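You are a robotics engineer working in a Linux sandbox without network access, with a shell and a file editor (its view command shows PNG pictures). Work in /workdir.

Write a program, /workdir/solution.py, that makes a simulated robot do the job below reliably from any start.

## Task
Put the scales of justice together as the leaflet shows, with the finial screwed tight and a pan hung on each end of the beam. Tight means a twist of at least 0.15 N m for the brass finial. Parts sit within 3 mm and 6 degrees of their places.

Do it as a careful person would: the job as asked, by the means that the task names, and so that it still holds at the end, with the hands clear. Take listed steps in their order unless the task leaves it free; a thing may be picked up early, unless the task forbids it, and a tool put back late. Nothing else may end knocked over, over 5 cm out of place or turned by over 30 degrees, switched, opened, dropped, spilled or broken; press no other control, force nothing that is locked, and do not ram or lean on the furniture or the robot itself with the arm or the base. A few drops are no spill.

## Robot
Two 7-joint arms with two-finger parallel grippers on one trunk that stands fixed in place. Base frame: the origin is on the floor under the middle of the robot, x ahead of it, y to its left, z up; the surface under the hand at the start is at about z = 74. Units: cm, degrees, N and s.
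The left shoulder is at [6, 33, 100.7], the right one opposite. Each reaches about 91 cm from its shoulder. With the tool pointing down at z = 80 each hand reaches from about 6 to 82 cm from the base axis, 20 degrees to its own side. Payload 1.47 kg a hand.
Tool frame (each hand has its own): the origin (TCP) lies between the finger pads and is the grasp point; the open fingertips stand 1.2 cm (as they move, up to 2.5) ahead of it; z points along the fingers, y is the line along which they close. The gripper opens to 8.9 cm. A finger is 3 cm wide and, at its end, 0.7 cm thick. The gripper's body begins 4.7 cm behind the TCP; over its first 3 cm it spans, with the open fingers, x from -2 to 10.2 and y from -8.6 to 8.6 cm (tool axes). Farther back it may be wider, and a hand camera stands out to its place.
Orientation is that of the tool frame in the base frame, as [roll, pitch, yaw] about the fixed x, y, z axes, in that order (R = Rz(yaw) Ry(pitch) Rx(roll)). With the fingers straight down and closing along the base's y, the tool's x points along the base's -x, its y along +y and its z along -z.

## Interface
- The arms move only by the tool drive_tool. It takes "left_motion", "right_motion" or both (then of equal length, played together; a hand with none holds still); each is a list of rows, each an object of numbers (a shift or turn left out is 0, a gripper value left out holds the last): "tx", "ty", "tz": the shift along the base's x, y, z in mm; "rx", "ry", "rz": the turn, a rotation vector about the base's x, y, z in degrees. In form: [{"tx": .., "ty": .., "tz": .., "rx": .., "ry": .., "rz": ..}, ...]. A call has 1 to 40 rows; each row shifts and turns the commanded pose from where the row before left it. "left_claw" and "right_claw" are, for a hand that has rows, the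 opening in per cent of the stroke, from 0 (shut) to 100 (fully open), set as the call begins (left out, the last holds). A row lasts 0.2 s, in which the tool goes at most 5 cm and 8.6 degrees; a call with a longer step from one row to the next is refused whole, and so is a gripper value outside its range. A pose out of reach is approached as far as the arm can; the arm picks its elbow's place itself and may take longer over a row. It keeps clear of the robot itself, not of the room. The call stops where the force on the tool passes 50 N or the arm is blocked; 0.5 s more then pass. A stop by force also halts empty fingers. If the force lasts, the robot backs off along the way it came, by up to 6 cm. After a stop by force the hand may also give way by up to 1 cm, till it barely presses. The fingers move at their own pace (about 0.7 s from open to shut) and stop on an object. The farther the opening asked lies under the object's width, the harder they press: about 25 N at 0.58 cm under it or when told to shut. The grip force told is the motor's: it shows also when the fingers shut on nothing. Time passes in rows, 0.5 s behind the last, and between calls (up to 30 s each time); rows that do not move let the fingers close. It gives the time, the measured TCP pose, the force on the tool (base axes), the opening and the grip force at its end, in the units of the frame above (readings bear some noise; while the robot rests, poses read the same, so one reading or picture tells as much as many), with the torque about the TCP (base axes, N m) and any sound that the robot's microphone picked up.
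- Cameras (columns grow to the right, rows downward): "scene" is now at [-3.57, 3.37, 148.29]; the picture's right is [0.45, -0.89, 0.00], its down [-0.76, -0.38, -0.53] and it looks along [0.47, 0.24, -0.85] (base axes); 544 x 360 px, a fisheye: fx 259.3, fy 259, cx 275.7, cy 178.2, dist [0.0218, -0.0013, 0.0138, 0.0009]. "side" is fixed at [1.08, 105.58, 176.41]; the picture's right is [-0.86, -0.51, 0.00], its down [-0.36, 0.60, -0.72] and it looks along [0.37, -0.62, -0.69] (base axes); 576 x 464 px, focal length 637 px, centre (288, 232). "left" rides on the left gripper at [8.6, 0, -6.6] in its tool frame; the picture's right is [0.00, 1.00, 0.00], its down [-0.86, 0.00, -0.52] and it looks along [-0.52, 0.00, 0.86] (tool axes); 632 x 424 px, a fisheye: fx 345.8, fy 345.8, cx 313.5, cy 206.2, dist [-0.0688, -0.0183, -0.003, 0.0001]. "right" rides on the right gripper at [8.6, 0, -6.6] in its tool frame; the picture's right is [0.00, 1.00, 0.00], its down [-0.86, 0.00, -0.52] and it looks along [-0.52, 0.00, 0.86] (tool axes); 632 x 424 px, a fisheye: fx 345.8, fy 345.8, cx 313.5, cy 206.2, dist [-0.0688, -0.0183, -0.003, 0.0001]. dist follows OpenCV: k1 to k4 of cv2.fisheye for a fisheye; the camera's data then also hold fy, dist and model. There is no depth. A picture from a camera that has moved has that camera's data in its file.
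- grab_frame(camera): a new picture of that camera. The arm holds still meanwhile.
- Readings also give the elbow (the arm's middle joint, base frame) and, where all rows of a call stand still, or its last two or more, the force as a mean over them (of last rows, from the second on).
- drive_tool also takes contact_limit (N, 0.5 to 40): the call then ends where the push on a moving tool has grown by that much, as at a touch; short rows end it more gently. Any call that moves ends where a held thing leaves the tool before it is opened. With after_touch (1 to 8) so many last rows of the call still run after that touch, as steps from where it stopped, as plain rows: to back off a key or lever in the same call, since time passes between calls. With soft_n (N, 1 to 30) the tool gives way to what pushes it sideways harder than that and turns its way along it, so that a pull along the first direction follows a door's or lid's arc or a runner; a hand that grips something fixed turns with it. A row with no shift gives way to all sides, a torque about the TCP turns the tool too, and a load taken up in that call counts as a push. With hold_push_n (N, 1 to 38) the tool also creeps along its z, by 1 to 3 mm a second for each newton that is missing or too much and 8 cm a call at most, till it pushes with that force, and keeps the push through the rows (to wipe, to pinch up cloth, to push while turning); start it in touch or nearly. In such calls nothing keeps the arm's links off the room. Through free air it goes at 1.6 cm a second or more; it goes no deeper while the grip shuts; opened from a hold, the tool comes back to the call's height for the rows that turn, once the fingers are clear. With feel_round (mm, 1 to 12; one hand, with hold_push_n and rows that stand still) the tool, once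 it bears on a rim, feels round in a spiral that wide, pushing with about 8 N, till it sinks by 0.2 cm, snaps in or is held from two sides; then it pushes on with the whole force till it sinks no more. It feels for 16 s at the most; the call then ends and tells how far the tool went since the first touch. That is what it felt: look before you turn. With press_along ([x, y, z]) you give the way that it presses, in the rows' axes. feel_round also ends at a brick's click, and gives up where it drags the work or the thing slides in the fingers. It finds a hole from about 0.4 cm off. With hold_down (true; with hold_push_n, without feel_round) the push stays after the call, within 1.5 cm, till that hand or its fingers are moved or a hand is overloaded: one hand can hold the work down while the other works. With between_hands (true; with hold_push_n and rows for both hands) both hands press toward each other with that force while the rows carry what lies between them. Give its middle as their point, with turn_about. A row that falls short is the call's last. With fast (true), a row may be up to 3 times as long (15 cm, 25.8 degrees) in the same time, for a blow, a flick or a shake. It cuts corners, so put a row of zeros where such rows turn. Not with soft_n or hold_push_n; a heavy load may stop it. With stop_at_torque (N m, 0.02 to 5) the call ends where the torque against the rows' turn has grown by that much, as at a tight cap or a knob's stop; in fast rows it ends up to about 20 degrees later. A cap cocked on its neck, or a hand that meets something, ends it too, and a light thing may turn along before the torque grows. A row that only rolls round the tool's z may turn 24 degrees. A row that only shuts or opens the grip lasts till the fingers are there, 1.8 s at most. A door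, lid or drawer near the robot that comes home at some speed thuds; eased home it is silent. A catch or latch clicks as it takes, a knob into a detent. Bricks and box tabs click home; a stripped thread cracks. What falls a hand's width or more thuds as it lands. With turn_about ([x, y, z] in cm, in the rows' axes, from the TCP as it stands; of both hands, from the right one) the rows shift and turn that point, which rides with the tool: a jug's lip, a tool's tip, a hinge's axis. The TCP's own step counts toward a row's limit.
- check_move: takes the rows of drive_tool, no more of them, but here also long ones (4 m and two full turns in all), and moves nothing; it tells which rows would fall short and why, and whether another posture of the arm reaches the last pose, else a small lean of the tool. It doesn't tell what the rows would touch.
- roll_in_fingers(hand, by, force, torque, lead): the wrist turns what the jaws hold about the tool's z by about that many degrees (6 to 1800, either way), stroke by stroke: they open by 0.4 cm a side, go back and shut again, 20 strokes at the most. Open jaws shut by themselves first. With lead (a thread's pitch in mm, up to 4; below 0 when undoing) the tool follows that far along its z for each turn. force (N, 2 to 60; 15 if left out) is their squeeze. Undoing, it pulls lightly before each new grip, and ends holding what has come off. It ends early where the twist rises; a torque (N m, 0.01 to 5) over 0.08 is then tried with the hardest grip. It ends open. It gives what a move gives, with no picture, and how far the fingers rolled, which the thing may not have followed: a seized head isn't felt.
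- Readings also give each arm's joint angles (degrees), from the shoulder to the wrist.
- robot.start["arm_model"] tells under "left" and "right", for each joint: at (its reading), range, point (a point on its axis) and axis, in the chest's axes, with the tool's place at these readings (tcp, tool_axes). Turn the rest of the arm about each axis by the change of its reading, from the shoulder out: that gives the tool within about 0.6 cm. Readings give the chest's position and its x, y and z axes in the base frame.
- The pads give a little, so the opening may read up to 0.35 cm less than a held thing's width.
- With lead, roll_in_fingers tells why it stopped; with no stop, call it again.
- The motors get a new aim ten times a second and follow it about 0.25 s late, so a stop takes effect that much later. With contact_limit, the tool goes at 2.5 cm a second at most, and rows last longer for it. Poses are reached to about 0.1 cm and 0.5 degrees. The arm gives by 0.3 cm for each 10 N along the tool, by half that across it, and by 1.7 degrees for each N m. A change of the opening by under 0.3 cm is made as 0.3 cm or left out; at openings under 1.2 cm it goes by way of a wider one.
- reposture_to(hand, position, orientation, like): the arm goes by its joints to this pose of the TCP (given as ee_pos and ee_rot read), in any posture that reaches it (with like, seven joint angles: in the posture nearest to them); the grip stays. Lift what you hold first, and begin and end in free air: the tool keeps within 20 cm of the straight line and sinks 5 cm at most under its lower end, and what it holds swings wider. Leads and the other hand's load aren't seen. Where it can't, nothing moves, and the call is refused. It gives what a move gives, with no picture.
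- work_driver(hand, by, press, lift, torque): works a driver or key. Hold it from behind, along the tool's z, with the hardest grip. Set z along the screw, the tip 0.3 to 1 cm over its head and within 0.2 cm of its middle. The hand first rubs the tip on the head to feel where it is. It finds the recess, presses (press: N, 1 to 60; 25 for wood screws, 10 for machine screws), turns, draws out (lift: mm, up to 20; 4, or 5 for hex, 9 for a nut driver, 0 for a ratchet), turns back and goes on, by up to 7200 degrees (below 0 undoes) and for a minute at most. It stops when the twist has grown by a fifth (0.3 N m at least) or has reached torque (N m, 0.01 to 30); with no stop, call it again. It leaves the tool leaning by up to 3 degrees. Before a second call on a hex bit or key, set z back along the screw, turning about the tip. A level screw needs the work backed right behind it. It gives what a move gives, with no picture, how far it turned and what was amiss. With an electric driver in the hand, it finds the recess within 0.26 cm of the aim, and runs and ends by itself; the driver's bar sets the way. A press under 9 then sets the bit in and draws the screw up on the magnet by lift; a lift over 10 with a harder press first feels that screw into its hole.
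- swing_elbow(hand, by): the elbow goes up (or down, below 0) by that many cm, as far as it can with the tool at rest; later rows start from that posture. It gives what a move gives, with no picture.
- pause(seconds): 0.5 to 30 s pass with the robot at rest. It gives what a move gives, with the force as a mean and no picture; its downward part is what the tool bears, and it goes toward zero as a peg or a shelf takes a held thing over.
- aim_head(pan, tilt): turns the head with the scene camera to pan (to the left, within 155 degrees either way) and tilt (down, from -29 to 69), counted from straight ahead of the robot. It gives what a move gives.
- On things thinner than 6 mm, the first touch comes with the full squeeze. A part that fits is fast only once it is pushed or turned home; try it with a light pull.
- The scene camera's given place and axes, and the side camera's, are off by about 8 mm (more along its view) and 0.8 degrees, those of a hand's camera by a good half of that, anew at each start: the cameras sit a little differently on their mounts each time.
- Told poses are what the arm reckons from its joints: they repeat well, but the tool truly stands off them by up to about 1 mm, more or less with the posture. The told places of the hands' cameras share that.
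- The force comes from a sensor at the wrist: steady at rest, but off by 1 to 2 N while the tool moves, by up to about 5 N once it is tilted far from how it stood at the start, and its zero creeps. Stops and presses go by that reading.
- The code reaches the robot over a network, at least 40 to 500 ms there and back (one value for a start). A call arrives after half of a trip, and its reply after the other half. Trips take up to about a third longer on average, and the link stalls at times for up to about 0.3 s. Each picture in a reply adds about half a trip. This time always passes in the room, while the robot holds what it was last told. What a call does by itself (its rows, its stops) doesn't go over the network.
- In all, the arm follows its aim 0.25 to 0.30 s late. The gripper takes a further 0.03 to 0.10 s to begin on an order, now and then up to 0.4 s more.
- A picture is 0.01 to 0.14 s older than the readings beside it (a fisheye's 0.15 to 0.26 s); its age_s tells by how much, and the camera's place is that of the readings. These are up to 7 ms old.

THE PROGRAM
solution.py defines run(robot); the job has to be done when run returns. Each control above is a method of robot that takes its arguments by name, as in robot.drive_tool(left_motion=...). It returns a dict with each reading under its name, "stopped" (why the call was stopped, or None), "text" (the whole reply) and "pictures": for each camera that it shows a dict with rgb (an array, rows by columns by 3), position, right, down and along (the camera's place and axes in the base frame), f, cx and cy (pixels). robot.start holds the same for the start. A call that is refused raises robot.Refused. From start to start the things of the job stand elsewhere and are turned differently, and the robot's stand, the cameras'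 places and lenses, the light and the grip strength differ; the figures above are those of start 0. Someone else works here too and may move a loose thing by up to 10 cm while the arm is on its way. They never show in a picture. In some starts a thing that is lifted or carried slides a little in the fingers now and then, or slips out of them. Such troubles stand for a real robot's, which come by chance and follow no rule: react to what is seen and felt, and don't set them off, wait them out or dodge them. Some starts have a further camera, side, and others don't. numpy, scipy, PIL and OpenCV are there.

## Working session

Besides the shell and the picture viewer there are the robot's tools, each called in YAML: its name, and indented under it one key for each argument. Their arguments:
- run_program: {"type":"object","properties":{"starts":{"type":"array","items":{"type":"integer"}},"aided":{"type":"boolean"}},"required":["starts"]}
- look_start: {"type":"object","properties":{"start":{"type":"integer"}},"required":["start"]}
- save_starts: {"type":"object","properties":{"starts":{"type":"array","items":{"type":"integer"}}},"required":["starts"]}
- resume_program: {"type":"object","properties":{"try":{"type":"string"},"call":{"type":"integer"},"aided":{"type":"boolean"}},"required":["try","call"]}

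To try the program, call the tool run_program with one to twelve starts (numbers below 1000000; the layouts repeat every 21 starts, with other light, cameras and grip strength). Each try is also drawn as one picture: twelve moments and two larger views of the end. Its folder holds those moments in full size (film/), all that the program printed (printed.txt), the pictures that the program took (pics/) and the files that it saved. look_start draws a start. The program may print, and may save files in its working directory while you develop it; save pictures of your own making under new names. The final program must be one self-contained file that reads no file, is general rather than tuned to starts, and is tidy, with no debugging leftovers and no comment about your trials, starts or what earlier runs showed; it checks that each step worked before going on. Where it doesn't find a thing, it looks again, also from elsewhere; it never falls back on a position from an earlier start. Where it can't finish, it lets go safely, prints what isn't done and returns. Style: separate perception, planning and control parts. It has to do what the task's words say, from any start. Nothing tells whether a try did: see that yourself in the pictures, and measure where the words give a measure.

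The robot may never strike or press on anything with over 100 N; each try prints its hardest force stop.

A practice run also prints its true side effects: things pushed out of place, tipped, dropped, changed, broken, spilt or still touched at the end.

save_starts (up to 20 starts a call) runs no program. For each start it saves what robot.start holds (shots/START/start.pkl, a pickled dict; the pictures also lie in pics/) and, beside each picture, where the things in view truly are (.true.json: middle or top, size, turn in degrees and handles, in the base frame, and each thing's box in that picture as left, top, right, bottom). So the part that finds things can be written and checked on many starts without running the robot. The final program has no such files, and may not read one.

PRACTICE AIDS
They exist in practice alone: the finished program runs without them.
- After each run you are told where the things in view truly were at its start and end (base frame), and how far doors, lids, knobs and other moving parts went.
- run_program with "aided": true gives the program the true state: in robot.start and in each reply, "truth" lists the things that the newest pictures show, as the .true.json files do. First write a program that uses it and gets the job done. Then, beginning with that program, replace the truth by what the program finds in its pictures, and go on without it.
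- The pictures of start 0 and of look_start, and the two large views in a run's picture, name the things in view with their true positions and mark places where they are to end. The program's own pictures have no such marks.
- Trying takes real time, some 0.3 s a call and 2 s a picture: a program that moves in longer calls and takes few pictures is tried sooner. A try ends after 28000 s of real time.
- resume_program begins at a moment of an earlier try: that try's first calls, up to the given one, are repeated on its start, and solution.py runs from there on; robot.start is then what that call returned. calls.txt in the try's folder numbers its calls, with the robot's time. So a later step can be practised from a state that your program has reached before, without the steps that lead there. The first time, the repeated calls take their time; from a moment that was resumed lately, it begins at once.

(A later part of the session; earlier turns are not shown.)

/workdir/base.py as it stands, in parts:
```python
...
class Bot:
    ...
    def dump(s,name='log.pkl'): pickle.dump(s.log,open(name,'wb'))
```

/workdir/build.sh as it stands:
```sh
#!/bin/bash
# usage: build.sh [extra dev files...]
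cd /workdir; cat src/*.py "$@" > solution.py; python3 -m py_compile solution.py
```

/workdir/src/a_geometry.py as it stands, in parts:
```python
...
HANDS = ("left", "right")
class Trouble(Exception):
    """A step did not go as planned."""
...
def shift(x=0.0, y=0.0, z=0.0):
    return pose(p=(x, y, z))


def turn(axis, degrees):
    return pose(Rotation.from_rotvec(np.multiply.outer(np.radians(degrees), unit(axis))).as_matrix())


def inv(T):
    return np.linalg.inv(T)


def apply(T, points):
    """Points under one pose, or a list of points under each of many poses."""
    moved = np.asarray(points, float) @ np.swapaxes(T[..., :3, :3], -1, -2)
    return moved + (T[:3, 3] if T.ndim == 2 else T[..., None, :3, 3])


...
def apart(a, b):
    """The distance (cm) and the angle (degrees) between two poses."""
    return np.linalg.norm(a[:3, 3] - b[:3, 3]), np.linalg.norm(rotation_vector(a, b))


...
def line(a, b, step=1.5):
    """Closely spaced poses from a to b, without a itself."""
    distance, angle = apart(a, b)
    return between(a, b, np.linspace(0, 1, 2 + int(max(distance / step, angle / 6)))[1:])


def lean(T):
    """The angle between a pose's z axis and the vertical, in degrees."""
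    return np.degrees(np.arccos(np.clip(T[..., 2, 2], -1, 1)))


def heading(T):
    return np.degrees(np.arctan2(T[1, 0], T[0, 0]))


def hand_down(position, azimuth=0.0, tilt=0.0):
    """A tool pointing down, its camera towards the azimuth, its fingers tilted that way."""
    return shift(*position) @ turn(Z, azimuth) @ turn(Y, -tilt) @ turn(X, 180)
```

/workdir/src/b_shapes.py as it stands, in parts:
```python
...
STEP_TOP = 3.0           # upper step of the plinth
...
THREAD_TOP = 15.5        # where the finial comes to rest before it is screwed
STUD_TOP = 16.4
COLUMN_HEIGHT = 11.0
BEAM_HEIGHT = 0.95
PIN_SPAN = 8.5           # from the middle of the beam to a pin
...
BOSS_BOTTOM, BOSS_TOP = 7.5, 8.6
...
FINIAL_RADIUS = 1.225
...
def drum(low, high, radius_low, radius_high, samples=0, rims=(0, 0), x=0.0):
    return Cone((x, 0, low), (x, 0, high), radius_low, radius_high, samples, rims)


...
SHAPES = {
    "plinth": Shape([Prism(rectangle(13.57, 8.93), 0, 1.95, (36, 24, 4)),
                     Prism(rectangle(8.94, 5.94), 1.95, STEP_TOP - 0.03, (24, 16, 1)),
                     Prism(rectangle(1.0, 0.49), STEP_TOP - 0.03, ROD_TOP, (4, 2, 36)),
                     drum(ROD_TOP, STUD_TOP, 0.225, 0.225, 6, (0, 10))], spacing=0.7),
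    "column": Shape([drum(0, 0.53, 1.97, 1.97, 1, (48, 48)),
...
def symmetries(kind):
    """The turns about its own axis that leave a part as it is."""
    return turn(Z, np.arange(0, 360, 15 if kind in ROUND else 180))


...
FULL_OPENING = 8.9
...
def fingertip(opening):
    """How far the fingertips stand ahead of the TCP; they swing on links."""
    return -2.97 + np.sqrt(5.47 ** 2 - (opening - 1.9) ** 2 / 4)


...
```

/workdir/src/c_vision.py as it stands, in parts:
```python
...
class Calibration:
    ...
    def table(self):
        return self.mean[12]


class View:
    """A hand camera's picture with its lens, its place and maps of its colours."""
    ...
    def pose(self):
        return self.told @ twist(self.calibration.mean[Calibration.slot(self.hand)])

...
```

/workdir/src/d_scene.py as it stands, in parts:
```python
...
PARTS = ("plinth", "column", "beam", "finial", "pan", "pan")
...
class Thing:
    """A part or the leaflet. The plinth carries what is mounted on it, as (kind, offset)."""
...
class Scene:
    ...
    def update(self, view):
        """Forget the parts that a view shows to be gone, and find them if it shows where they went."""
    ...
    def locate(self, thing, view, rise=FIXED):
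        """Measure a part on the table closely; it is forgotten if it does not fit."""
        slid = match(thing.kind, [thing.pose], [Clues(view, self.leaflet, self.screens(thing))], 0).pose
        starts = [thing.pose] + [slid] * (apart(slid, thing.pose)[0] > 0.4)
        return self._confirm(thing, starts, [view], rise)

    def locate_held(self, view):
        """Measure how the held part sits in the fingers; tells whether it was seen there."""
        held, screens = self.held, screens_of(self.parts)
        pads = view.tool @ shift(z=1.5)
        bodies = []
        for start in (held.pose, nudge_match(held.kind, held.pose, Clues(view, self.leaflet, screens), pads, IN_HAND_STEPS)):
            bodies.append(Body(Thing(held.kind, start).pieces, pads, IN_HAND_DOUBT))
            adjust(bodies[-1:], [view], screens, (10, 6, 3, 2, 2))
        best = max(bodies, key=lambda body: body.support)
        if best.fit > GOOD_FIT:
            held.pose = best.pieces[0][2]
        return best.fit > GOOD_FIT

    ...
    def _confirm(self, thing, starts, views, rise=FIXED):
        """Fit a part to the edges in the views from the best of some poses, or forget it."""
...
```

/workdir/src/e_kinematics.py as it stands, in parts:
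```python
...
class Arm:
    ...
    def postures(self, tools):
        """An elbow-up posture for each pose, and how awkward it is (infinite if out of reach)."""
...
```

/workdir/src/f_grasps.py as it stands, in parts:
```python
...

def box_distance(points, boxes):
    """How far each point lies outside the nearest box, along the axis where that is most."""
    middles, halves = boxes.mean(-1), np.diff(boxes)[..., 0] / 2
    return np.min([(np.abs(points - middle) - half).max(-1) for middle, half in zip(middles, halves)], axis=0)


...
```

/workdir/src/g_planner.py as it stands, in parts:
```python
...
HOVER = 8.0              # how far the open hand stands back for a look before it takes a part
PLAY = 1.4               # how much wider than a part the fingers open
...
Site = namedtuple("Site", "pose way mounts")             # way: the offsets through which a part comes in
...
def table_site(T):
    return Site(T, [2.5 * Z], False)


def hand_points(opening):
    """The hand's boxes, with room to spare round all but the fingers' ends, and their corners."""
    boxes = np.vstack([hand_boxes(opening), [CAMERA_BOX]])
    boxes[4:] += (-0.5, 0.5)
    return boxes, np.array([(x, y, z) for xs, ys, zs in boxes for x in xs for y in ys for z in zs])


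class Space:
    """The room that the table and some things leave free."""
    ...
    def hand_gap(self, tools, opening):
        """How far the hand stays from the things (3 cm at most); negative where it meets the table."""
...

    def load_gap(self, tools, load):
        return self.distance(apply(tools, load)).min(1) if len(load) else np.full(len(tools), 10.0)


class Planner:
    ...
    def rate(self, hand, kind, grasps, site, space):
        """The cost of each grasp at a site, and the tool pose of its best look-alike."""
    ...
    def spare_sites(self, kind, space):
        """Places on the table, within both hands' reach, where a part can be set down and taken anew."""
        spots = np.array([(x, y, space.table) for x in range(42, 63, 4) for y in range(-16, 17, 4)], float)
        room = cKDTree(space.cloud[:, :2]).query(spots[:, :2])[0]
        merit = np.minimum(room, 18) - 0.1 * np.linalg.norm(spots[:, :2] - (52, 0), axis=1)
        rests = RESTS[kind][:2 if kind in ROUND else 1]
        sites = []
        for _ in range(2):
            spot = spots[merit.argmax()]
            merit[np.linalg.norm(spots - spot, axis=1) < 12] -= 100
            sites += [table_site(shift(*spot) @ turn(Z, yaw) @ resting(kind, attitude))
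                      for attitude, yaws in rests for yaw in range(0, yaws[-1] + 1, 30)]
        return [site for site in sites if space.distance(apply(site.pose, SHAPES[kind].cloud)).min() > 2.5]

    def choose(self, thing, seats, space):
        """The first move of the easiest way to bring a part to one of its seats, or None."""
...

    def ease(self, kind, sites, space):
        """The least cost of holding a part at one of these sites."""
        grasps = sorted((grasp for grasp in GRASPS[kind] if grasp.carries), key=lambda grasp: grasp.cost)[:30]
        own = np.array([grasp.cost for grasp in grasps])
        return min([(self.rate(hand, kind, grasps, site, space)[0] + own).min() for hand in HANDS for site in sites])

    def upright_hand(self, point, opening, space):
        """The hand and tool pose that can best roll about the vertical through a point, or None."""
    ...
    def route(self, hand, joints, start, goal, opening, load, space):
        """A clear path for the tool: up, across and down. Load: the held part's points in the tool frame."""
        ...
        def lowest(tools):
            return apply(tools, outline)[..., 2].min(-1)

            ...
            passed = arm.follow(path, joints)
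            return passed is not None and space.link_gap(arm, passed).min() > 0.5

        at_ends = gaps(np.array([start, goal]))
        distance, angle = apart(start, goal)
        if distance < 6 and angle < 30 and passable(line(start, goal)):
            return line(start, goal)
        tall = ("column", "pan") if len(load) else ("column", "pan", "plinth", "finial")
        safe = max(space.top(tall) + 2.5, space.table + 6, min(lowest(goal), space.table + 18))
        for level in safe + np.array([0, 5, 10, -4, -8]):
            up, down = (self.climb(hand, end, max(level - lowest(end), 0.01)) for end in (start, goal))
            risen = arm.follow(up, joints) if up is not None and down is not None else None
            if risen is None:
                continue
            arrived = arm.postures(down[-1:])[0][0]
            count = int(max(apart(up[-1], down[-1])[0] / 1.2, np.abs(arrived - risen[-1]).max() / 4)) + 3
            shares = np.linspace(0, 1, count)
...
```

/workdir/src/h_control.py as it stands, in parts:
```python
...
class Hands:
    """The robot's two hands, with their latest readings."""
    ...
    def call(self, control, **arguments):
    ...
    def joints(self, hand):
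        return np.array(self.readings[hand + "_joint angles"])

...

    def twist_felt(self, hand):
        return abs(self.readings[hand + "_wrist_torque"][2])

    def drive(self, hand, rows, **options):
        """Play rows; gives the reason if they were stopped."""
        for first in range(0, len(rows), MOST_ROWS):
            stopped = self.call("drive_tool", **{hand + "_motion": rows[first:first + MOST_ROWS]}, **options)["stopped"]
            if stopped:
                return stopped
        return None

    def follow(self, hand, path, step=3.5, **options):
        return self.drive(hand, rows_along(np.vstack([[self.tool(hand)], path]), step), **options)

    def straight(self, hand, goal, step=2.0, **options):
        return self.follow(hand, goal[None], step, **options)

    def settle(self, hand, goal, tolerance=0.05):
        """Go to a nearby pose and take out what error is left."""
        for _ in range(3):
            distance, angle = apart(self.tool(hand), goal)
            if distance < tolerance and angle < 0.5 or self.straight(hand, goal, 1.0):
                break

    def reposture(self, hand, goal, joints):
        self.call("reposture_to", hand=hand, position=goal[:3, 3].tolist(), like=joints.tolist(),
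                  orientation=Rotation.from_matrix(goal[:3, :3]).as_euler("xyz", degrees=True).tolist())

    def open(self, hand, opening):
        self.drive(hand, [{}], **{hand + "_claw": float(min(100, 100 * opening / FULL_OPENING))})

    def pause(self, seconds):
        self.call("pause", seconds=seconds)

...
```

```bash
cd /workdir && python3 - <<'E'
s=open('src/g_planner.py').read()
s=s.replace('''def hand_points(opening):''','''def seats(plinth, kind):
    """The free seats for a kind of part. Each way ends just over the first touch."""
    if kind != "pan":
        height = {"column": STEP_TOP, "beam": STEP_TOP + COLUMN_HEIGHT, "finial": THREAD_TOP}[kind]
        return [Site(plinth.pose @ shift(z=height), [(STUD_TOP - height + gap) * Z for gap in (2.0, 0.45)], True)]
    beam = plinth.pose @ dict(plinth.mounted)["beam"]
    hung = [plinth.pose @ offset for other, offset in plinth.mounted if other == "pan"]
    ends = beam @ turn(Z, np.array([0, 180])) @ shift(PIN_SPAN, 0, BEAM_HEIGHT - BOSS_BOTTOM)
    return [Site(end, [6.5 * end[:3, 0] + 2.5 * Z, 2.5 * Z, 2.0 * Z], True)
            for end in ends if all(apart(end, pan)[0] > PIN_SPAN for pan in hung)]


def nearest_hold(kind, sites, grasp, tool):
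    """The site, and the tool pose that holds a part there, which lie nearest to a tool pose."""
    holds = [(site, hold) for site in sites for hold in site.pose @ symmetries(kind) @ grasp.tool]
    return min(holds, key=lambda pair: np.dot(apart(pair[1], tool), (1, 0.2)))


def hand_points(opening):''')
s=s.replace('''    def ease(self, kind, sites, space):''','''    def placing(self, hand, kind, grasp, sites, space):
        """The easiest of these sites for a part that is held so, with the tool's pose there, or None."""
        ratings = [self.rate(hand, kind, [grasp], site, space) for site in sites]
        options = [(costs[0], site, tools[0]) for site, (costs, tools) in zip(sites, ratings) if np.isfinite(costs[0])]
        return min(options, key=lambda option: option[0])[1:] if options else None

    def workable(self, plinth, space, limit):
        """Whether each step that is left can be done at this plinth with no more than this cost."""
        model = Thing("plinth", plinth.pose)
        width = 2 * FINIAL_RADIUS
        if self.upright_hand(finial_grip(plinth.pose @ shift(z=THREAD_TOP)), width + PLAY, space) is None:
            return False
        for index, kind in enumerate(PARTS[1:]):
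            site = seats(model, kind)[0]
            around = Space(space.things + [model], space.table)
            if index >= len(plinth.mounted) and not self.ease(kind, [site], around) < limit:
                return False
            model.mounted.append((kind, inv(model.pose) @ site.pose))
        return True

    def ease(self, kind, sites, space):''')
s=s.replace("min(lowest(goal), space.table + 18))","min(lowest(goal), space.table + 22))")
s=s.replace('''    def load_gap(self, tools, load):''','''    def admits(self, kind, site, gap):
        """Whether a part keeps this far from the things at a site and on its way there."""
        places = pose(p=np.array(site.way + [np.zeros(3)])) @ site.pose
        return self.load_gap(places, SHAPES[kind].cloud).min() > gap

    def load_gap(self, tools, load):''')
s=s.replace("if space.distance(apply(site.pose, SHAPES[kind].cloud)).min() > 2.5]","if space.admits(kind, site, 2.5)]")
open('src/g_planner.py','w').write(s)
s=open('src/f_grasps.py').read()
s=s.replace('''def box_distance(''','''def finial_grip(finial):
    """Where the TCP has to be to roll an upright finial by its drum."""
    return apply(finial, (0.45 + fingertip(2 * FINIAL_RADIUS)) * Z)


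def box_distance(''')
open('src/f_grasps.py','w').write(s)
E
cat > src/i_job.py <<'E'
# ---------------------------------------------------------------------------
# Control: the steps of the job
# ---------------------------------------------------------------------------

PARKS = {"left": hand_down((44, 52, 108)), "right": hand_down((44, -52, 108))}
LOOKOUTS = [
    {"left": [((58, 40, 103), 0, 35), ((58, 24, 103), 90, 15), ((58, 32, 103), -90, 15)],
     "right": [((58, -8, 103), 0, 35), ((58, -6, 103), -70, 12), ((58, -6, 103), 110, 15)]},
    {"left": [((44, 48, 104), 20, 15), ((64, 50, 103), 60, 25), ((62, 16, 103), 0, 30), ((42, 16, 104), -60, 10)],
     "right": [((44, -26, 104), -20, 15), ((64, -28, 103), -60, 25), ((64, 2, 103), 50, 25), ((42, -2, 104), 60, 10)]},
]
SEATED = 0.25            # the most that a part may stay over its seat
FEELER = 3.0             # N, the touch that ends a careful move
TIGHT = 0.15             # N m
TWIST = 0.24             # N m, well over tight and well under what turns the plinth on the table
THREAD_LEAD = 0.8        # mm


class Job:
    def __init__(self, robot):
        self.hands, self.planner, self.scene = Hands(robot), Planner(robot.start), Scene()
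        self.hand = None         # the working hand; the other one is parked
        self.grasp = None        # how it holds a part, as last measured
        self.tight = False
        self.surveys = 0

    # Getting about

    @property
    def tool(self):
        return self.hands.tool(self.hand)

    def space(self, *without):
        things = [thing for thing in self.scene.parts + [self.scene.leaflet] if thing and thing not in without]
        return Space(things, self.scene.calibration.table)

    def start(self):
        for self.hand in HANDS:
            self.hands.straight(self.hand, shift(z=max(PARKS[self.hand][2, 3] - self.tool[2, 3], 0.5)) @ self.tool)
            self.straighten()
        self.hand = None

    def straighten(self):
        """Bring the arm to its park by its joints, in its plainest posture."""
        park = PARKS[self.hand]
        self.hands.reposture(self.hand, park, self.planner.arms[self.hand].postures(park[None])[0][0])

    def twisted(self):
        plain = self.planner.arms[self.hand].postures(self.tool[None])[0][0]
        return np.abs(plain - self.hands.joints(self.hand)).max() > 25

    def park(self):
        self.travel(PARKS[self.hand])
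        if self.twisted():
            self.straighten()
        self.hand = None

    def use(self, hand, opening):
        if self.hand and (self.hand != hand or self.twisted()):
            self.park()
        self.hand = hand
        if abs(self.hands.opening(hand) - opening) > 0.3:
            self.hands.open(hand, opening)

    def travel(self, goal):
        held = self.scene.held
        load = apply(inv(self.grasp.tool), SHAPES[held.kind].cloud) if held else np.zeros((0, 3))
        path = self.planner.route(self.hand, self.hands.joints(self.hand), self.tool, goal,
                                  self.hands.opening(self.hand), load, self.space())
        if path is None:
            raise Trouble(f"there is no clear way for the {self.hand} hand")
        self.arrive(self.hands.follow(self.hand, path), goal)

    def creep(self, goal, step=0.5):
        """A straight move that ends at a touch."""
        self.arrive(self.hands.straight(self.hand, goal, step, contact_limit=2 * FEELER), goal)

    def arrive(self, stopped, goal):
        self.check_hold()
        distance, angle = apart(self.tool, goal)
        if distance > 0.5 or angle > 3:
            raise Trouble(f"the {self.hand} hand stayed {distance:.1f} cm and {angle:.0f} degrees short ({stopped})")

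    def check_hold(self):
        held = self.scene.held
        if held and self.hands.opening(self.hand) < max(self.grasp.width - 0.7, 0.15):
            self.scene.held = None
            self.scene.fallen.add(held.kind)
            raise Trouble(f"the {held.kind} has left the fingers")

    # Looking

    def view(self):
        picture = self.hands.picture(self.hand)
        return View(self.hand, picture, self.scene.calibration, self.tool, self.hands.opening(self.hand))

    def look(self):
        """Take a picture and bring the scene and the grasp up to date."""
        view, held = self.view(), self.scene.held
        self.check_hold()
        if held:
            held.pose = self.tool @ inv(self.grasp.tool)
            if not self.scene.locate_held(view):
                raise Trouble(f"the {held.kind} is not seen in the fingers as it should be")
            self.grasp = self.grasp._replace(tool=inv(held.pose) @ self.tool)
        self.scene.update(view)
        return view

    def look_at_plinth(self):
        view = self.look()
        if not self.scene.locate_plinth(view):
            raise Trouble("the plinth is not where it was")
        return view

    def survey(self):
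        """Look the whole table over, from other places each time."""
        lookouts, views = LOOKOUTS[self.surveys % len(LOOKOUTS)], []
        self.surveys += 1
        for hand in sorted(HANDS, key=lambda hand: hand != self.hand):
            self.use(hand, FULL_OPENING)
            for lookout in lookouts[hand]:
                self.travel(hand_down(*lookout))
                views.append(self.view())
        self.scene.survey(views)
        if self.scene.missing:
            raise Trouble("not found: " + ", ".join(self.scene.missing))

    # Taking and leaving

    def pick(self, thing, move):
        opening = move.grasp.width + PLAY
        self.use(move.hand, opening)
        self.travel(move.tool @ shift(z=-HOVER))
        view = self.look()
        if thing not in self.scene.parts or not self.scene.locate(thing, view):
            raise Trouble(f"the {thing.kind} is not where it was")
        _, tool = nearest_hold(thing.kind, [table_site(thing.pose)], move.grasp, move.tool)
        distance, angle = apart(tool, move.tool)
        approach = line(tool @ shift(z=-HOVER), tool)
        if distance > 1 or angle > 8 or self.space(thing).hand_gap(approach, opening).min() < 0:
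            raise Trouble(f"the {thing.kind} has to be taken another way")
        self.hands.straight(self.hand, tool @ shift(z=1 - HOVER))
        self.creep(tool)
        self.hands.settle(self.hand, tool, 0.1)
        self.hands.open(self.hand, 0)
        if abs(self.hands.opening(self.hand) - move.grasp.width + 0.05) > 0.35:
            self.let_go(opening)
            raise Trouble(f"the fingers did not close on the {thing.kind} as planned")
        self.scene.parts.remove(thing)
        self.scene.held, self.grasp = thing, move.grasp

    def let_go(self, opening):
        self.hands.open(self.hand, opening)
        self.hands.straight(self.hand, self.tool @ shift(z=-HOVER), 1.5)

    def lower(self, goal):
        """Go down till the held part bears; gives how far it then is over its goal."""
        self.hands.straight(self.hand, shift(z=-0.25) @ goal, 0.25, contact_limit=FEELER)
        self.check_hold()
        return self.tool[2, 3] - goal[2, 3]

    def leave(self, site):
        """Let the held part go, which now rests at a site on the table."""
        thing, self.scene.held = self.scene.held, None
        thing.pose = site.pose
        self.scene.parts.append(thing)
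        self.let_go(self.grasp.width + PLAY)

    def put_down(self, sites):
        kind = self.scene.held.kind
        placing = self.planner.placing(self.hand, kind, self.grasp, sites, self.space())
        if placing is None:
            raise Trouble(f"there is no place to put the {kind} down")
        site, goal = placing
        self.travel(shift(*site.way[0]) @ goal)
        self.look()
        if not self.space().admits(kind, site, 1.0):
            raise Trouble(f"the place for the {kind} is no longer free")
        _, goal = nearest_hold(kind, [site], self.grasp, goal)
        self.hands.straight(self.hand, shift(z=1.5) @ goal)
        if self.lower(goal) > 0.6:
            raise Trouble(f"the {kind} did not come down on the table")
        self.leave(site)

    def drag(self, thing, suits):
        """Bring a thing that is out of easy reach nearer, by as little as will do."""
        move = self.planner.drag(thing, thing.cloud, self.space(thing), suits)
        if move is None:
            raise Trouble(f"the {thing.kind} is out of reach")
        self.pick(thing, move)
        _, goal = nearest_hold(thing.kind, [move.site], move.grasp, move.site.pose @ inv(thing.pose) @ self.tool)
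        raised = shift(z=0.4 if thing.kind == "plinth" else 0.05)
        self.hands.follow(self.hand, raised @ np.array([self.tool, goal]), 0.8)
        if thing.kind == "plinth":
            self.lower(goal)
        self.leave(move.site)
        view = self.look()
        if thing in self.scene.parts:
            self.scene.locate(thing, view)

    # Mounting

    def free_seats(self, kind, *without):
        plinth = self.scene.plinth
        return [site for site in seats(plinth, kind) if self.space(plinth, *without).admits(kind, site, 0.8)]

    def line_up(self):
        """Bring the held part along the way to a seat, steering by sight; gives the seat and the tool's goal."""
        kind = self.scene.held.kind
        placing = self.planner.placing(self.hand, kind, self.grasp, self.free_seats(kind), self.space())
        if placing is None:
            raise Trouble(f"the {kind} cannot be brought to its seat as it is held")
        site, goal = placing
        self.travel(shift(*site.way[0]) @ goal)
        stations = list(range(len(site.way))) + [-1] * 3
        for count, station in enumerate(stations[1:], 1):
            self.look_at_plinth()
            before, (site, goal) = goal, nearest_hold(kind, seats(self.scene.plinth, kind), self.grasp, goal)
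            distance, angle = apart(before, goal)
            if distance > 1.2 or angle > 12:
                self.creep(shift(*site.way[0] - site.way[stations[count - 1]]) @ self.tool)
                return None
            if distance > 0.3:
                self.creep(shift(*site.way[stations[count - 1]]) @ goal)
            self.creep(shift(*site.way[station]) @ goal)
            self.hands.settle(self.hand, shift(*site.way[station]) @ goal)
            if count >= len(site.way) and distance < 0.08:
                break
        return site, goal

    def insert(self, goal):
        """Slide the held part home, feeling for the hole where it catches."""
        over = self.lower(goal)
        for _ in range(4):
            if over < SEATED:
                break
            self.hands.feel(self.hand)
            self.check_hold()
            before, over = over, self.tool[2, 3] - goal[2, 3]
            if before - over < 0.15:
                break
        return abs(over) < 2 * SEATED and over < SEATED

    def mount(self):
        kind = self.scene.held.kind
        for _ in range(5):
            lined_up = self.line_up()
            if lined_up is None:
                continue
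            site, goal = lined_up
            if self.insert(goal):
                break
            print(f"the {kind} did not go home, trying again")
            self.hands.straight(self.hand, shift(z=goal[2, 3] + site.way[-1][2] + 0.5 - self.tool[2, 3]) @ self.tool, 1.0)
            self.hands.straight(self.hand, shift(*site.way[0]) @ goal, 1.0)
        else:
            raise Trouble(f"the {kind} would not go to its seat")
        self.scene.held = None
        self.scene.mounted.append((kind, inv(self.scene.plinth.pose) @ site.pose))
        self.let_go(self.grasp.width + PLAY)
        self.check_seat(len(self.scene.mounted) - 1)

    def check_seat(self, index):
        kind = self.scene.mounted[index][0]
        deviation = self.scene.deviation(index, [self.look_at_plinth()])
        if deviation is None:
            raise Trouble(f"the {kind} is not seen at its seat")
        distance, angle = apart(deviation, np.eye(4))
        print(f"the {kind} sits {10 * distance:.1f} mm and {angle:.1f} degrees from its place")

    def bring(self, kind):
        """Carry out one pick and place that brings a part of this kind to its seat, or nearer to that."""
        things = [thing for thing in self.scene.parts if thing.kind == kind]
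        moves = [(self.planner.choose(thing, self.free_seats(kind, thing), self.space(thing)), thing) for thing in things]
        moves = [(move, thing) for move, thing in moves if move]
        if not moves:
            thing = things[0]
            return self.drag(thing, lambda slide: self.planner.ease(kind, [table_site(slide @ thing.pose)], self.space(thing)) < 2)
        move, thing = min(moves, key=lambda pair: pair[0].cost)
        self.pick(thing, move)
        return self.mount() if move.site.mounts else self.put_down([move.site])

    def tighten(self):
        index = PARTS[1:].index("finial")
        opening = 2 * FINIAL_RADIUS + PLAY

        def grip():
            return finial_grip(self.scene.plinth.pose @ self.scene.mounted[index][1])

        choice = self.planner.upright_hand(grip(), opening, self.space())
        if choice is None:
            raise Trouble("no hand can stand upright over the finial")
        hand, tool = choice
        self.use(hand, opening)
        self.travel(shift(z=3) @ tool)
        self.look_at_plinth()
        if np.linalg.norm(grip() - tool[:3, 3]) > 1:
            raise Trouble("the finial is not where it was")
        tool = pose(tool[:3, :3], grip())
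        self.hands.straight(hand, shift(z=2.8) @ tool)
        self.creep(tool)
        self.hands.settle(hand, tool)
        for _ in range(4):
            if self.hands.screw(hand, TWIST, THREAD_LEAD):
                break
        felt = self.hands.try_twist(hand, 1.2 * TIGHT)
        self.hands.open(hand, opening)
        self.hands.straight(hand, shift(z=3) @ self.tool)
        self.scene.mounted[index] = ("finial", shift(z=STEP_TOP + COLUMN_HEIGHT + BEAM_HEIGHT))
        print(f"the finial bears a twist of {felt:.2f} N m")
        self.check_seat(index)
        if felt < TIGHT:
            raise Trouble("the finial is not tight")
        self.tight = True

    # The whole job

    def undone(self):
        steps = ["column", "beam", "finial", "tightening", "pan", "pan"]
        return steps[len(self.scene.mounted) + self.tight:]

    def step(self):
        scene = self.scene
        if scene.held:
            self.put_down(self.planner.spare_sites(scene.held.kind, self.space()))
        elif scene.missing:
            self.survey()
        elif not scene.mounted and not self.planner.workable(scene.plinth, self.space(*scene.parts), 6):
            plinth, bare = scene.plinth, self.space(*scene.parts)
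            self.drag(plinth, lambda slide: self.planner.workable(Thing("plinth", slide @ plinth.pose), bare, 3))
        elif self.undone()[0] == "tightening":
            self.tighten()
        else:
            self.bring(self.undone()[0])

    def work(self):
        self.start()
        troubles = 0
        while self.undone() and troubles < 8:
            try:
                self.step()
            except Trouble as trouble:
                print(trouble)
                troubles += 1
        self.park()
        print("Not done: " + ", ".join(self.undone()) if self.undone() else "The scales are put together.")


def run(robot):
    Job(robot).work()
E
python3 - <<'E'
s=open('/workdir/src/h_control.py').read()
s=s.replace('''    def pause(self, seconds):''','''    def feel(self, hand):
        """Press down lightly and feel round in a spiral till the held part sinks."""
        self.drive(hand, [{}], hold_push_n=4, feel_round=4, press_along=[0, 0, -1])

    def screw(self, hand, torque, lead):
        """Roll what lies between the fingers clockwise; tells whether the twist rose."""
        return bool(self.call("roll_in_fingers", hand=hand, by=1800, force=15, torque=torque, lead=lead)["stopped"])

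    def try_twist(self, hand, torque):
        """Grip and turn clockwise by a few degrees, up to a torque; gives the twist that was felt."""
        self.open(hand, 0)
        rest = self.readings[hand + "_wrist_torque"][2]
        self.drive(hand, [{"rz": -0.3}] * 20, stop_at_torque=torque)
        return self.readings[hand + "_wrist_torque"][2] - rest

    def pause(self, seconds):''')
s=s.replace('''    def twist_felt(self, hand):
        return abs(self.readings[hand + "_wrist_torque"][2])

''','')
open('/workdir/src/h_control.py','w').write(s)
s=open('/workdir/src/d_scene.py').read()
s=s.replace('''    def locate_held(self, view):''','''    def locate_plinth(self, view):
        """Measure the plinth closely against this camera, and how far the beam has turned in its play."""
        plinth = self.plinth
        if not plinth or not self.locate(plinth, view, rise=0.15):
            return False
        for index, (kind, offset) in enumerate(self.mounted):
            deviation = self.deviation(index, [view]) if kind == "beam" else None
            if deviation is not None:
                self.mounted[index] = kind, offset @ turn(Z, heading(deviation))
                return self._confirm(plinth, [plinth.pose], [view], 0.15)
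        return True

    def locate_held(self, view):''')
open('/workdir/src/d_scene.py','w').write(s)
E
cat > log.py <<'E'


# ---- development logging ----
import sys,pickle,time,os,traceback
np.set_printoptions(precision=2,suppress=True,linewidth=200)
def _snap(job):
    sc=job.scene
    return dict(parts=[(p.kind,p.pose) for p in sc.parts],mounted=list(sc.mounted),held=sc.held and (sc.held.kind,sc.held.pose),leaflet=sc.leaflet and sc.leaflet.pose,
      cal=(sc.calibration.mean.copy(),sc.calibration.information.copy(),sc.calibrated),fallen=set(sc.fallen),grasp=job.grasp and tuple(job.grasp),tight=job.tight,hand=job.hand)
_call=Hands.call
def _logged(self,control,**a):
    self.n=getattr(self,'n',0)+1
    try: r=_call(self,control,**a)
    except Trouble as e: print('   #%d REFUSED'%self.n,e); raise
    if control in('pause','grab_frame'): return r
    h=a.get('hand') or ('left' if 'left_motion' in a else 'right')
    o={k:(len(v) if k.endswith('motion') else np.round(v,1).tolist() if k!='hand' else v) for k,v in a.items() if k not in('like','orientation')}
    extra=' | '.join(l for l in r['text'].split('\n') if l and not l.startswith(('left_','right_','chest','head','time_s','truth','[','{')))[:400] if (r['stopped'] or control!='drive_tool' or 'feel_round' in a) else ''
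    print('   #%d t=%.0f %s %s -> p%s r%s F%s T%s w%.2f J%s %s'%(self.n,r['time_s'],control[:5],o,r[h+'_ee_pos'],r[h+'_ee_rot'],r[h+'_contact_force'],r[h+'_wrist_torque'][2],r[h+'_grip_width'],np.round(r[h+'_joint angles']).astype(int).tolist(),extra),flush=True)
    return r
Hands.call=_logged
_picture=Hands.picture
def _pic(self,hand):
    self.last_picture=_picture(self,hand); return self.last_picture
Hands.picture=_pic
_view=Job.view
def _v(self):
    v=_view(self); self.nv=getattr(self,'nv',0)+1
    p=dict(self.hands.last_picture); p['rgb']=cv2.imencode('.png',np.ascontiguousarray(p['rgb']))[1]
    pickle.dump(dict(picture=p,hand=self.hand,tool=self.tool,opening=self.hands.opening(self.hand),state=_snap(self),truth=self.hands.readings.get('truth'),call=self.hands.n),open('view%03d.pkl'%self.nv,'wb'))
    print('  view',self.nv,'call',self.hands.n); return v
Job.view=_v
def _wrap(cls,name,fmt):
    f=getattr(cls,name)
    def g(self,*a,**k):
        t=time.time(); r=f(self,*a,**k); print('  %s (%.1fs) %s'%(name,time.time()-t,fmt(self,a,r)),flush=True); return r
    setattr(cls,name,g)
def _p(T): return '%s yaw %.1f lean %.1f'%(T[:3,3],heading(T),lean(T))
_wrap(Scene,'survey',lambda s,a,r:'; '.join(p.kind+' '+_p(p.pose) for p in s.parts+[s.leaflet] if p)+' cal %s'%s.calibration.mean)
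_wrap(Scene,'_confirm',lambda s,a,r:'%s %s %s fit %.2f'%(a[0].kind,r,_p(a[0].pose),_FIT[0]))
_wrap(Scene,'locate_held',lambda s,a,r:'%s %s in tool %s fit %.2f'%(r,_p(s.held.pose),(inv(a[0].tool)@s.held.pose)[:3,3],_FIT[0]))
_wrap(Scene,'deviation',lambda s,a,r:'%s %s fit %.2f'%(s.mounted[a[0]][0],r is not None and _p(r),_FIT[0]))
_mv=lambda s,a,r: r and '%s cost %.1f %s w%.2f tool %s tilt %.0f -> %s %s'%(a[0].kind,r.cost,r.hand,r.grasp.width,r.tool[:3,3],180-lean(r.tool),'seat' if r.site.mounts else 'table',_p(r.site.pose))
_wrap(Planner,'choose',_mv); _wrap(Planner,'drag',_mv)
_wrap(Planner,'route',lambda s,a,r:'to %s: %s'%(a[3][:3,3],r is not None and len(r)))
_FIT=[0]; _adjust=adjust
def adjust(bodies,*a,**k):
    _adjust(bodies,*a,**k); _FIT[0]=bodies[0].fit
_print=print
def run(robot):
    real=sys.stdout; sys.stdout=open('out.txt','w')
    try: Job(robot).work()
    except Exception: print(traceback.format_exc())
    sys.stdout.close(); sys.stdout=real
    print(''.join(l for l in open('out.txt') if not l.startswith('  ')))
E
./build.sh log.py && echo ok
```

```text
ok
```

run_program:
  starts: [32]

```text
start 32: the program ran to its end; ended at 85 s after 29 calls; force stops 0; side effects: none; picture: runs/017_start32/film.png
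truly, at the start (base frame, cm): marble plinth middle [64.3, 18.4, 82.2], turned 158.0 degrees; reeded column middle [43.7, 28.6, 79.5], turned 103.0 degrees; balance beam middle [63.5, -17.8, 75.2], turned -148.0 degrees; hanging pan middle [73.5, 30.8, 78.3], turned 97.0 degrees; hanging pan middle [79.2, 4.1, 78.3], turned -95.0 degrees; brass finial middle [73.1, 42.7, 75.2], turned 90.0 degrees
truly, at the end (base frame, cm): marble plinth middle [64.3, 18.4, 82.2], turned 158.0 degrees; reeded column middle [43.7, 28.6, 79.5], turned 103.0 degrees; balance beam middle [63.5, -17.8, 75.2], turned -148.0 degrees; hanging pan middle [73.5, 30.8, 78.3], turned 97.0 degrees; hanging pan middle [79.2, 4.1, 78.3], turned -95.0 degrees; brass finial middle [73.1, 42.7, 75.2], turned 90.0 degrees; leaflet middle [97.8, 8.7, 87.3], turned -84.0 degrees
Traceback (most recent call last):
TypeError: can't multiply sequence by non-int of type 'numpy.bool'
```

```bash
cd /workdir && sed -i 's/starts = \[thing.pose\] + \[slid\] \* (apart(slid, thing.pose)\[0\] > 0.4)/starts = [thing.pose, slid] if apart(slid, thing.pose)[0] > 0.4 else [thing.pose]/' src/d_scene.py && cut -c1-260 runs/017_start32/out.txt | tail -32; head -40 runs/017_start32/calls.txt | cut -c1-150; ./build.sh log.py
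```

```text
  _confirm (0.2s) beam True [ 63.51 -17.84  73.94] yaw 32.4 lean 0.0 fit 0.83
  _confirm (0.1s) finial True [73.17 40.85 75.18] yaw 89.3 lean 90.0 fit 0.85
  survey (8.2s) plinth [64.34 18.38 73.96] yaw 158.4 lean 0.0; pan [73.54 30.84 73.96] yaw 97.4 lean 0.0; pan [79.27  4.12 73.96] yaw 84.5 lean 0.0; column [43.64 28.65 73.96] yaw -0.0 lean 0.0; beam [ 63.51 -17.84  73.94] yaw 32.4 lean 0.0; finial [73.17 40.8
  drag (14.0s) plinth cost 0.1 left w1.00 tool [64.34 18.38 87.94] tilt 0 -> table [64.34 18.38 73.96] yaw 133.4 lean 0.0
  route (0.0s) to [ 44. -52. 108.]: 44
   #24 t=77 drive {'right_motion': 18} -> p[43.93, -52.0, 107.97] r[179.8, -0.1, 0.2] F[-0.3, -0.1, 0.1] T0.0 w8.89 J[-66, -13, 34, 110, 8, 81, -33] 
   #25 t=78 repos {'hand': 'right', 'position': [44.0, -52.0, 108.0]} -> p[44.01, -52.03, 107.99] r[-179.8, 0.1, -0.2] F[-0.5, -0.2, 0.5] T0.0 w8.89 J[-26, -10, -1, 109, 0, 81, -26] 
   #26 t=80 drive {'left_motion': 1, 'left_claw': 27.0} -> p[43.98, 52.04, 108.01] r[179.9, -0.2, -0.2] F[0.0, -0.2, 0.0] T0.01 w2.37 J[-47, -11, 18, 110, 4, 81, -30] 
  route (0.1s) to [64.34 18.38 95.94]: 38
   #27 t=84 drive {'left_motion': 15} -> p[64.37, 18.37, 95.98] r[179.9, 0.0, 68.5] F[0.2, -0.5, 0.2] T0.0 w2.37 J[-10, 29, 31, 83, -16, 72, 92] 
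  view 7 call 29
Traceback (most recent call last):
  File "solution.py", line 1908, in run
    try: Job(robot).work()
         ~~~~~~~~~~~~~~~^^
  File "solution.py", line 1847, in work
    self.step()
    ~~~~~~~~~^^
  File "solution.py", line 1836, in step
    self.drag(plinth, lambda slide: self.planner.workable(Thing("plinth", slide @ plinth.pose), bare, 3))
    ~~~~~~~~~^^^^^^^^^^^^^^^^^^^^^^^^^^^^^^^^^^^^^^^^^^^^^^^^^^^^^^^^^^^^^^^^^^^^^^^^^^^^^^^^^^^^^^^^^^^^
  File "solution.py", line 1696, in drag
    self.pick(thing, move)
    ~~~~~~~~~^^^^^^^^^^^^^
  File "solution.py", line 1641, in pick
    if thing not in self.scene.parts or not self.scene.locate(thing, view):
                                            ~~~~~~~~~~~~~~~~~^^^^^^^^^^^^^
  File "solution.py", line 852, in locate
    starts = [thing.pose] + [slid] * (apart(slid, thing.pose)[0] > 0.4)
                            ~~~~~~~^~~~~~~~~~~~~~~~~~~~~~~~~~~~~~~~~~~~
TypeError: can't multiply sequence by non-int of type 'numpy.bool'

1 1.8 s drive_tool
2 5.1 s reposture_to
3 7.0 s drive_tool
4 10.1 s reposture_to
5 12.4 s drive_tool
6 13.5 s pause
7 13.6 s grab_frame
8 17.6 s drive_tool
9 18.8 s pause
10 18.9 s grab_frame
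11 25.1 s drive_tool
12 26.2 s pause
13 26.4 s grab_frame
14 30.3 s drive_tool
15 34.6 s drive_tool
16 35.7 s pause
17 35.9 s grab_frame
18 39.2 s drive_tool
19 40.4 s pause
20 40.5 s grab_frame
21 46.7 s drive_tool
22 47.9 s pause
23 48.0 s grab_frame
24 76.8 s drive_tool
25 78.5 s reposture_to
26 80.0 s drive_tool
27 83.7 s drive_tool
28 84.8 s pause
29 85.0 s grab_frame
```

run_program:
  starts: [32]
  aided: true

```text
start 32: the program ran to its end; ended at 736 s after 272 calls; force stops 0; side effects: none; picture: runs/018_start32/film.png
truly, at the start (base frame, cm): marble plinth middle [64.3, 18.4, 82.2], turned 158.0 degrees; reeded column middle [43.7, 28.6, 79.5], turned 103.0 degrees; balance beam middle [63.5, -17.8, 75.2], turned -148.0 degrees; hanging pan middle [73.5, 30.8, 78.3], turned 97.0 degrees; hanging pan middle [79.2, 4.1, 78.3], turned -95.0 degrees; brass finial middle [73.1, 42.7, 75.2], turned 90.0 degrees
truly, at the end (base frame, cm): marble plinth middle [61.5, 18.5, 82.2], turned 133.0 degrees; reeded column middle [61.5, 18.5, 82.5], turned 59.0 degrees; balance beam middle [61.5, 18.5, 89.2], turned 133.0 degrees; hanging pan middle [73.5, 30.8, 78.3], turned 97.0 degrees; hanging pan middle [79.2, 4.1, 78.3], turned -95.0 degrees; brass finial middle [61.5, 18.5, 90.9], turned 78.0 degrees
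the column sits 0.8 mm and 0.3 degrees from its place
the beam sits 0.8 mm and 0.3 degrees from its place
the finial sits 0.1 mm and 0.2 degrees from its place
the finial bears a twist of 0.00 N m
the finial sits 0.8 mm and 0.1 degrees from its place
the finial is not tight
the finial bears a twist of -0.13 N m
the finial sits 0.8 mm and 0.0 degrees from its place
the finial is not tight
the finial bears a twist of -0.18 N m
the finial sits 0.6 mm and 0.1 degrees from its place
the finial is not tight
the finial bears a twist of -0.03 N m
the finial sits 0.5 mm and 0.1 degrees from its place
the finial is not tight
the finial bears a twist of 0.01 N m
the finial sits 0.6 mm and 0.2 degrees from its place
the finial is not tight
the finial bears a twist of -0.07 N m
the finial sits 0.6 mm and 0.2 degrees from its place
the finial is not tight
the finial bears a twist of 0.01 N m
the finial sits 0.7 mm and 0.2 degrees from its place
the finial is not tight
the finial bears a twist of -0.01 N m
the finial sits 0.5 mm and 0.1 degrees from its place
the finial is not tight
Not done: tightening, pan, pan
```

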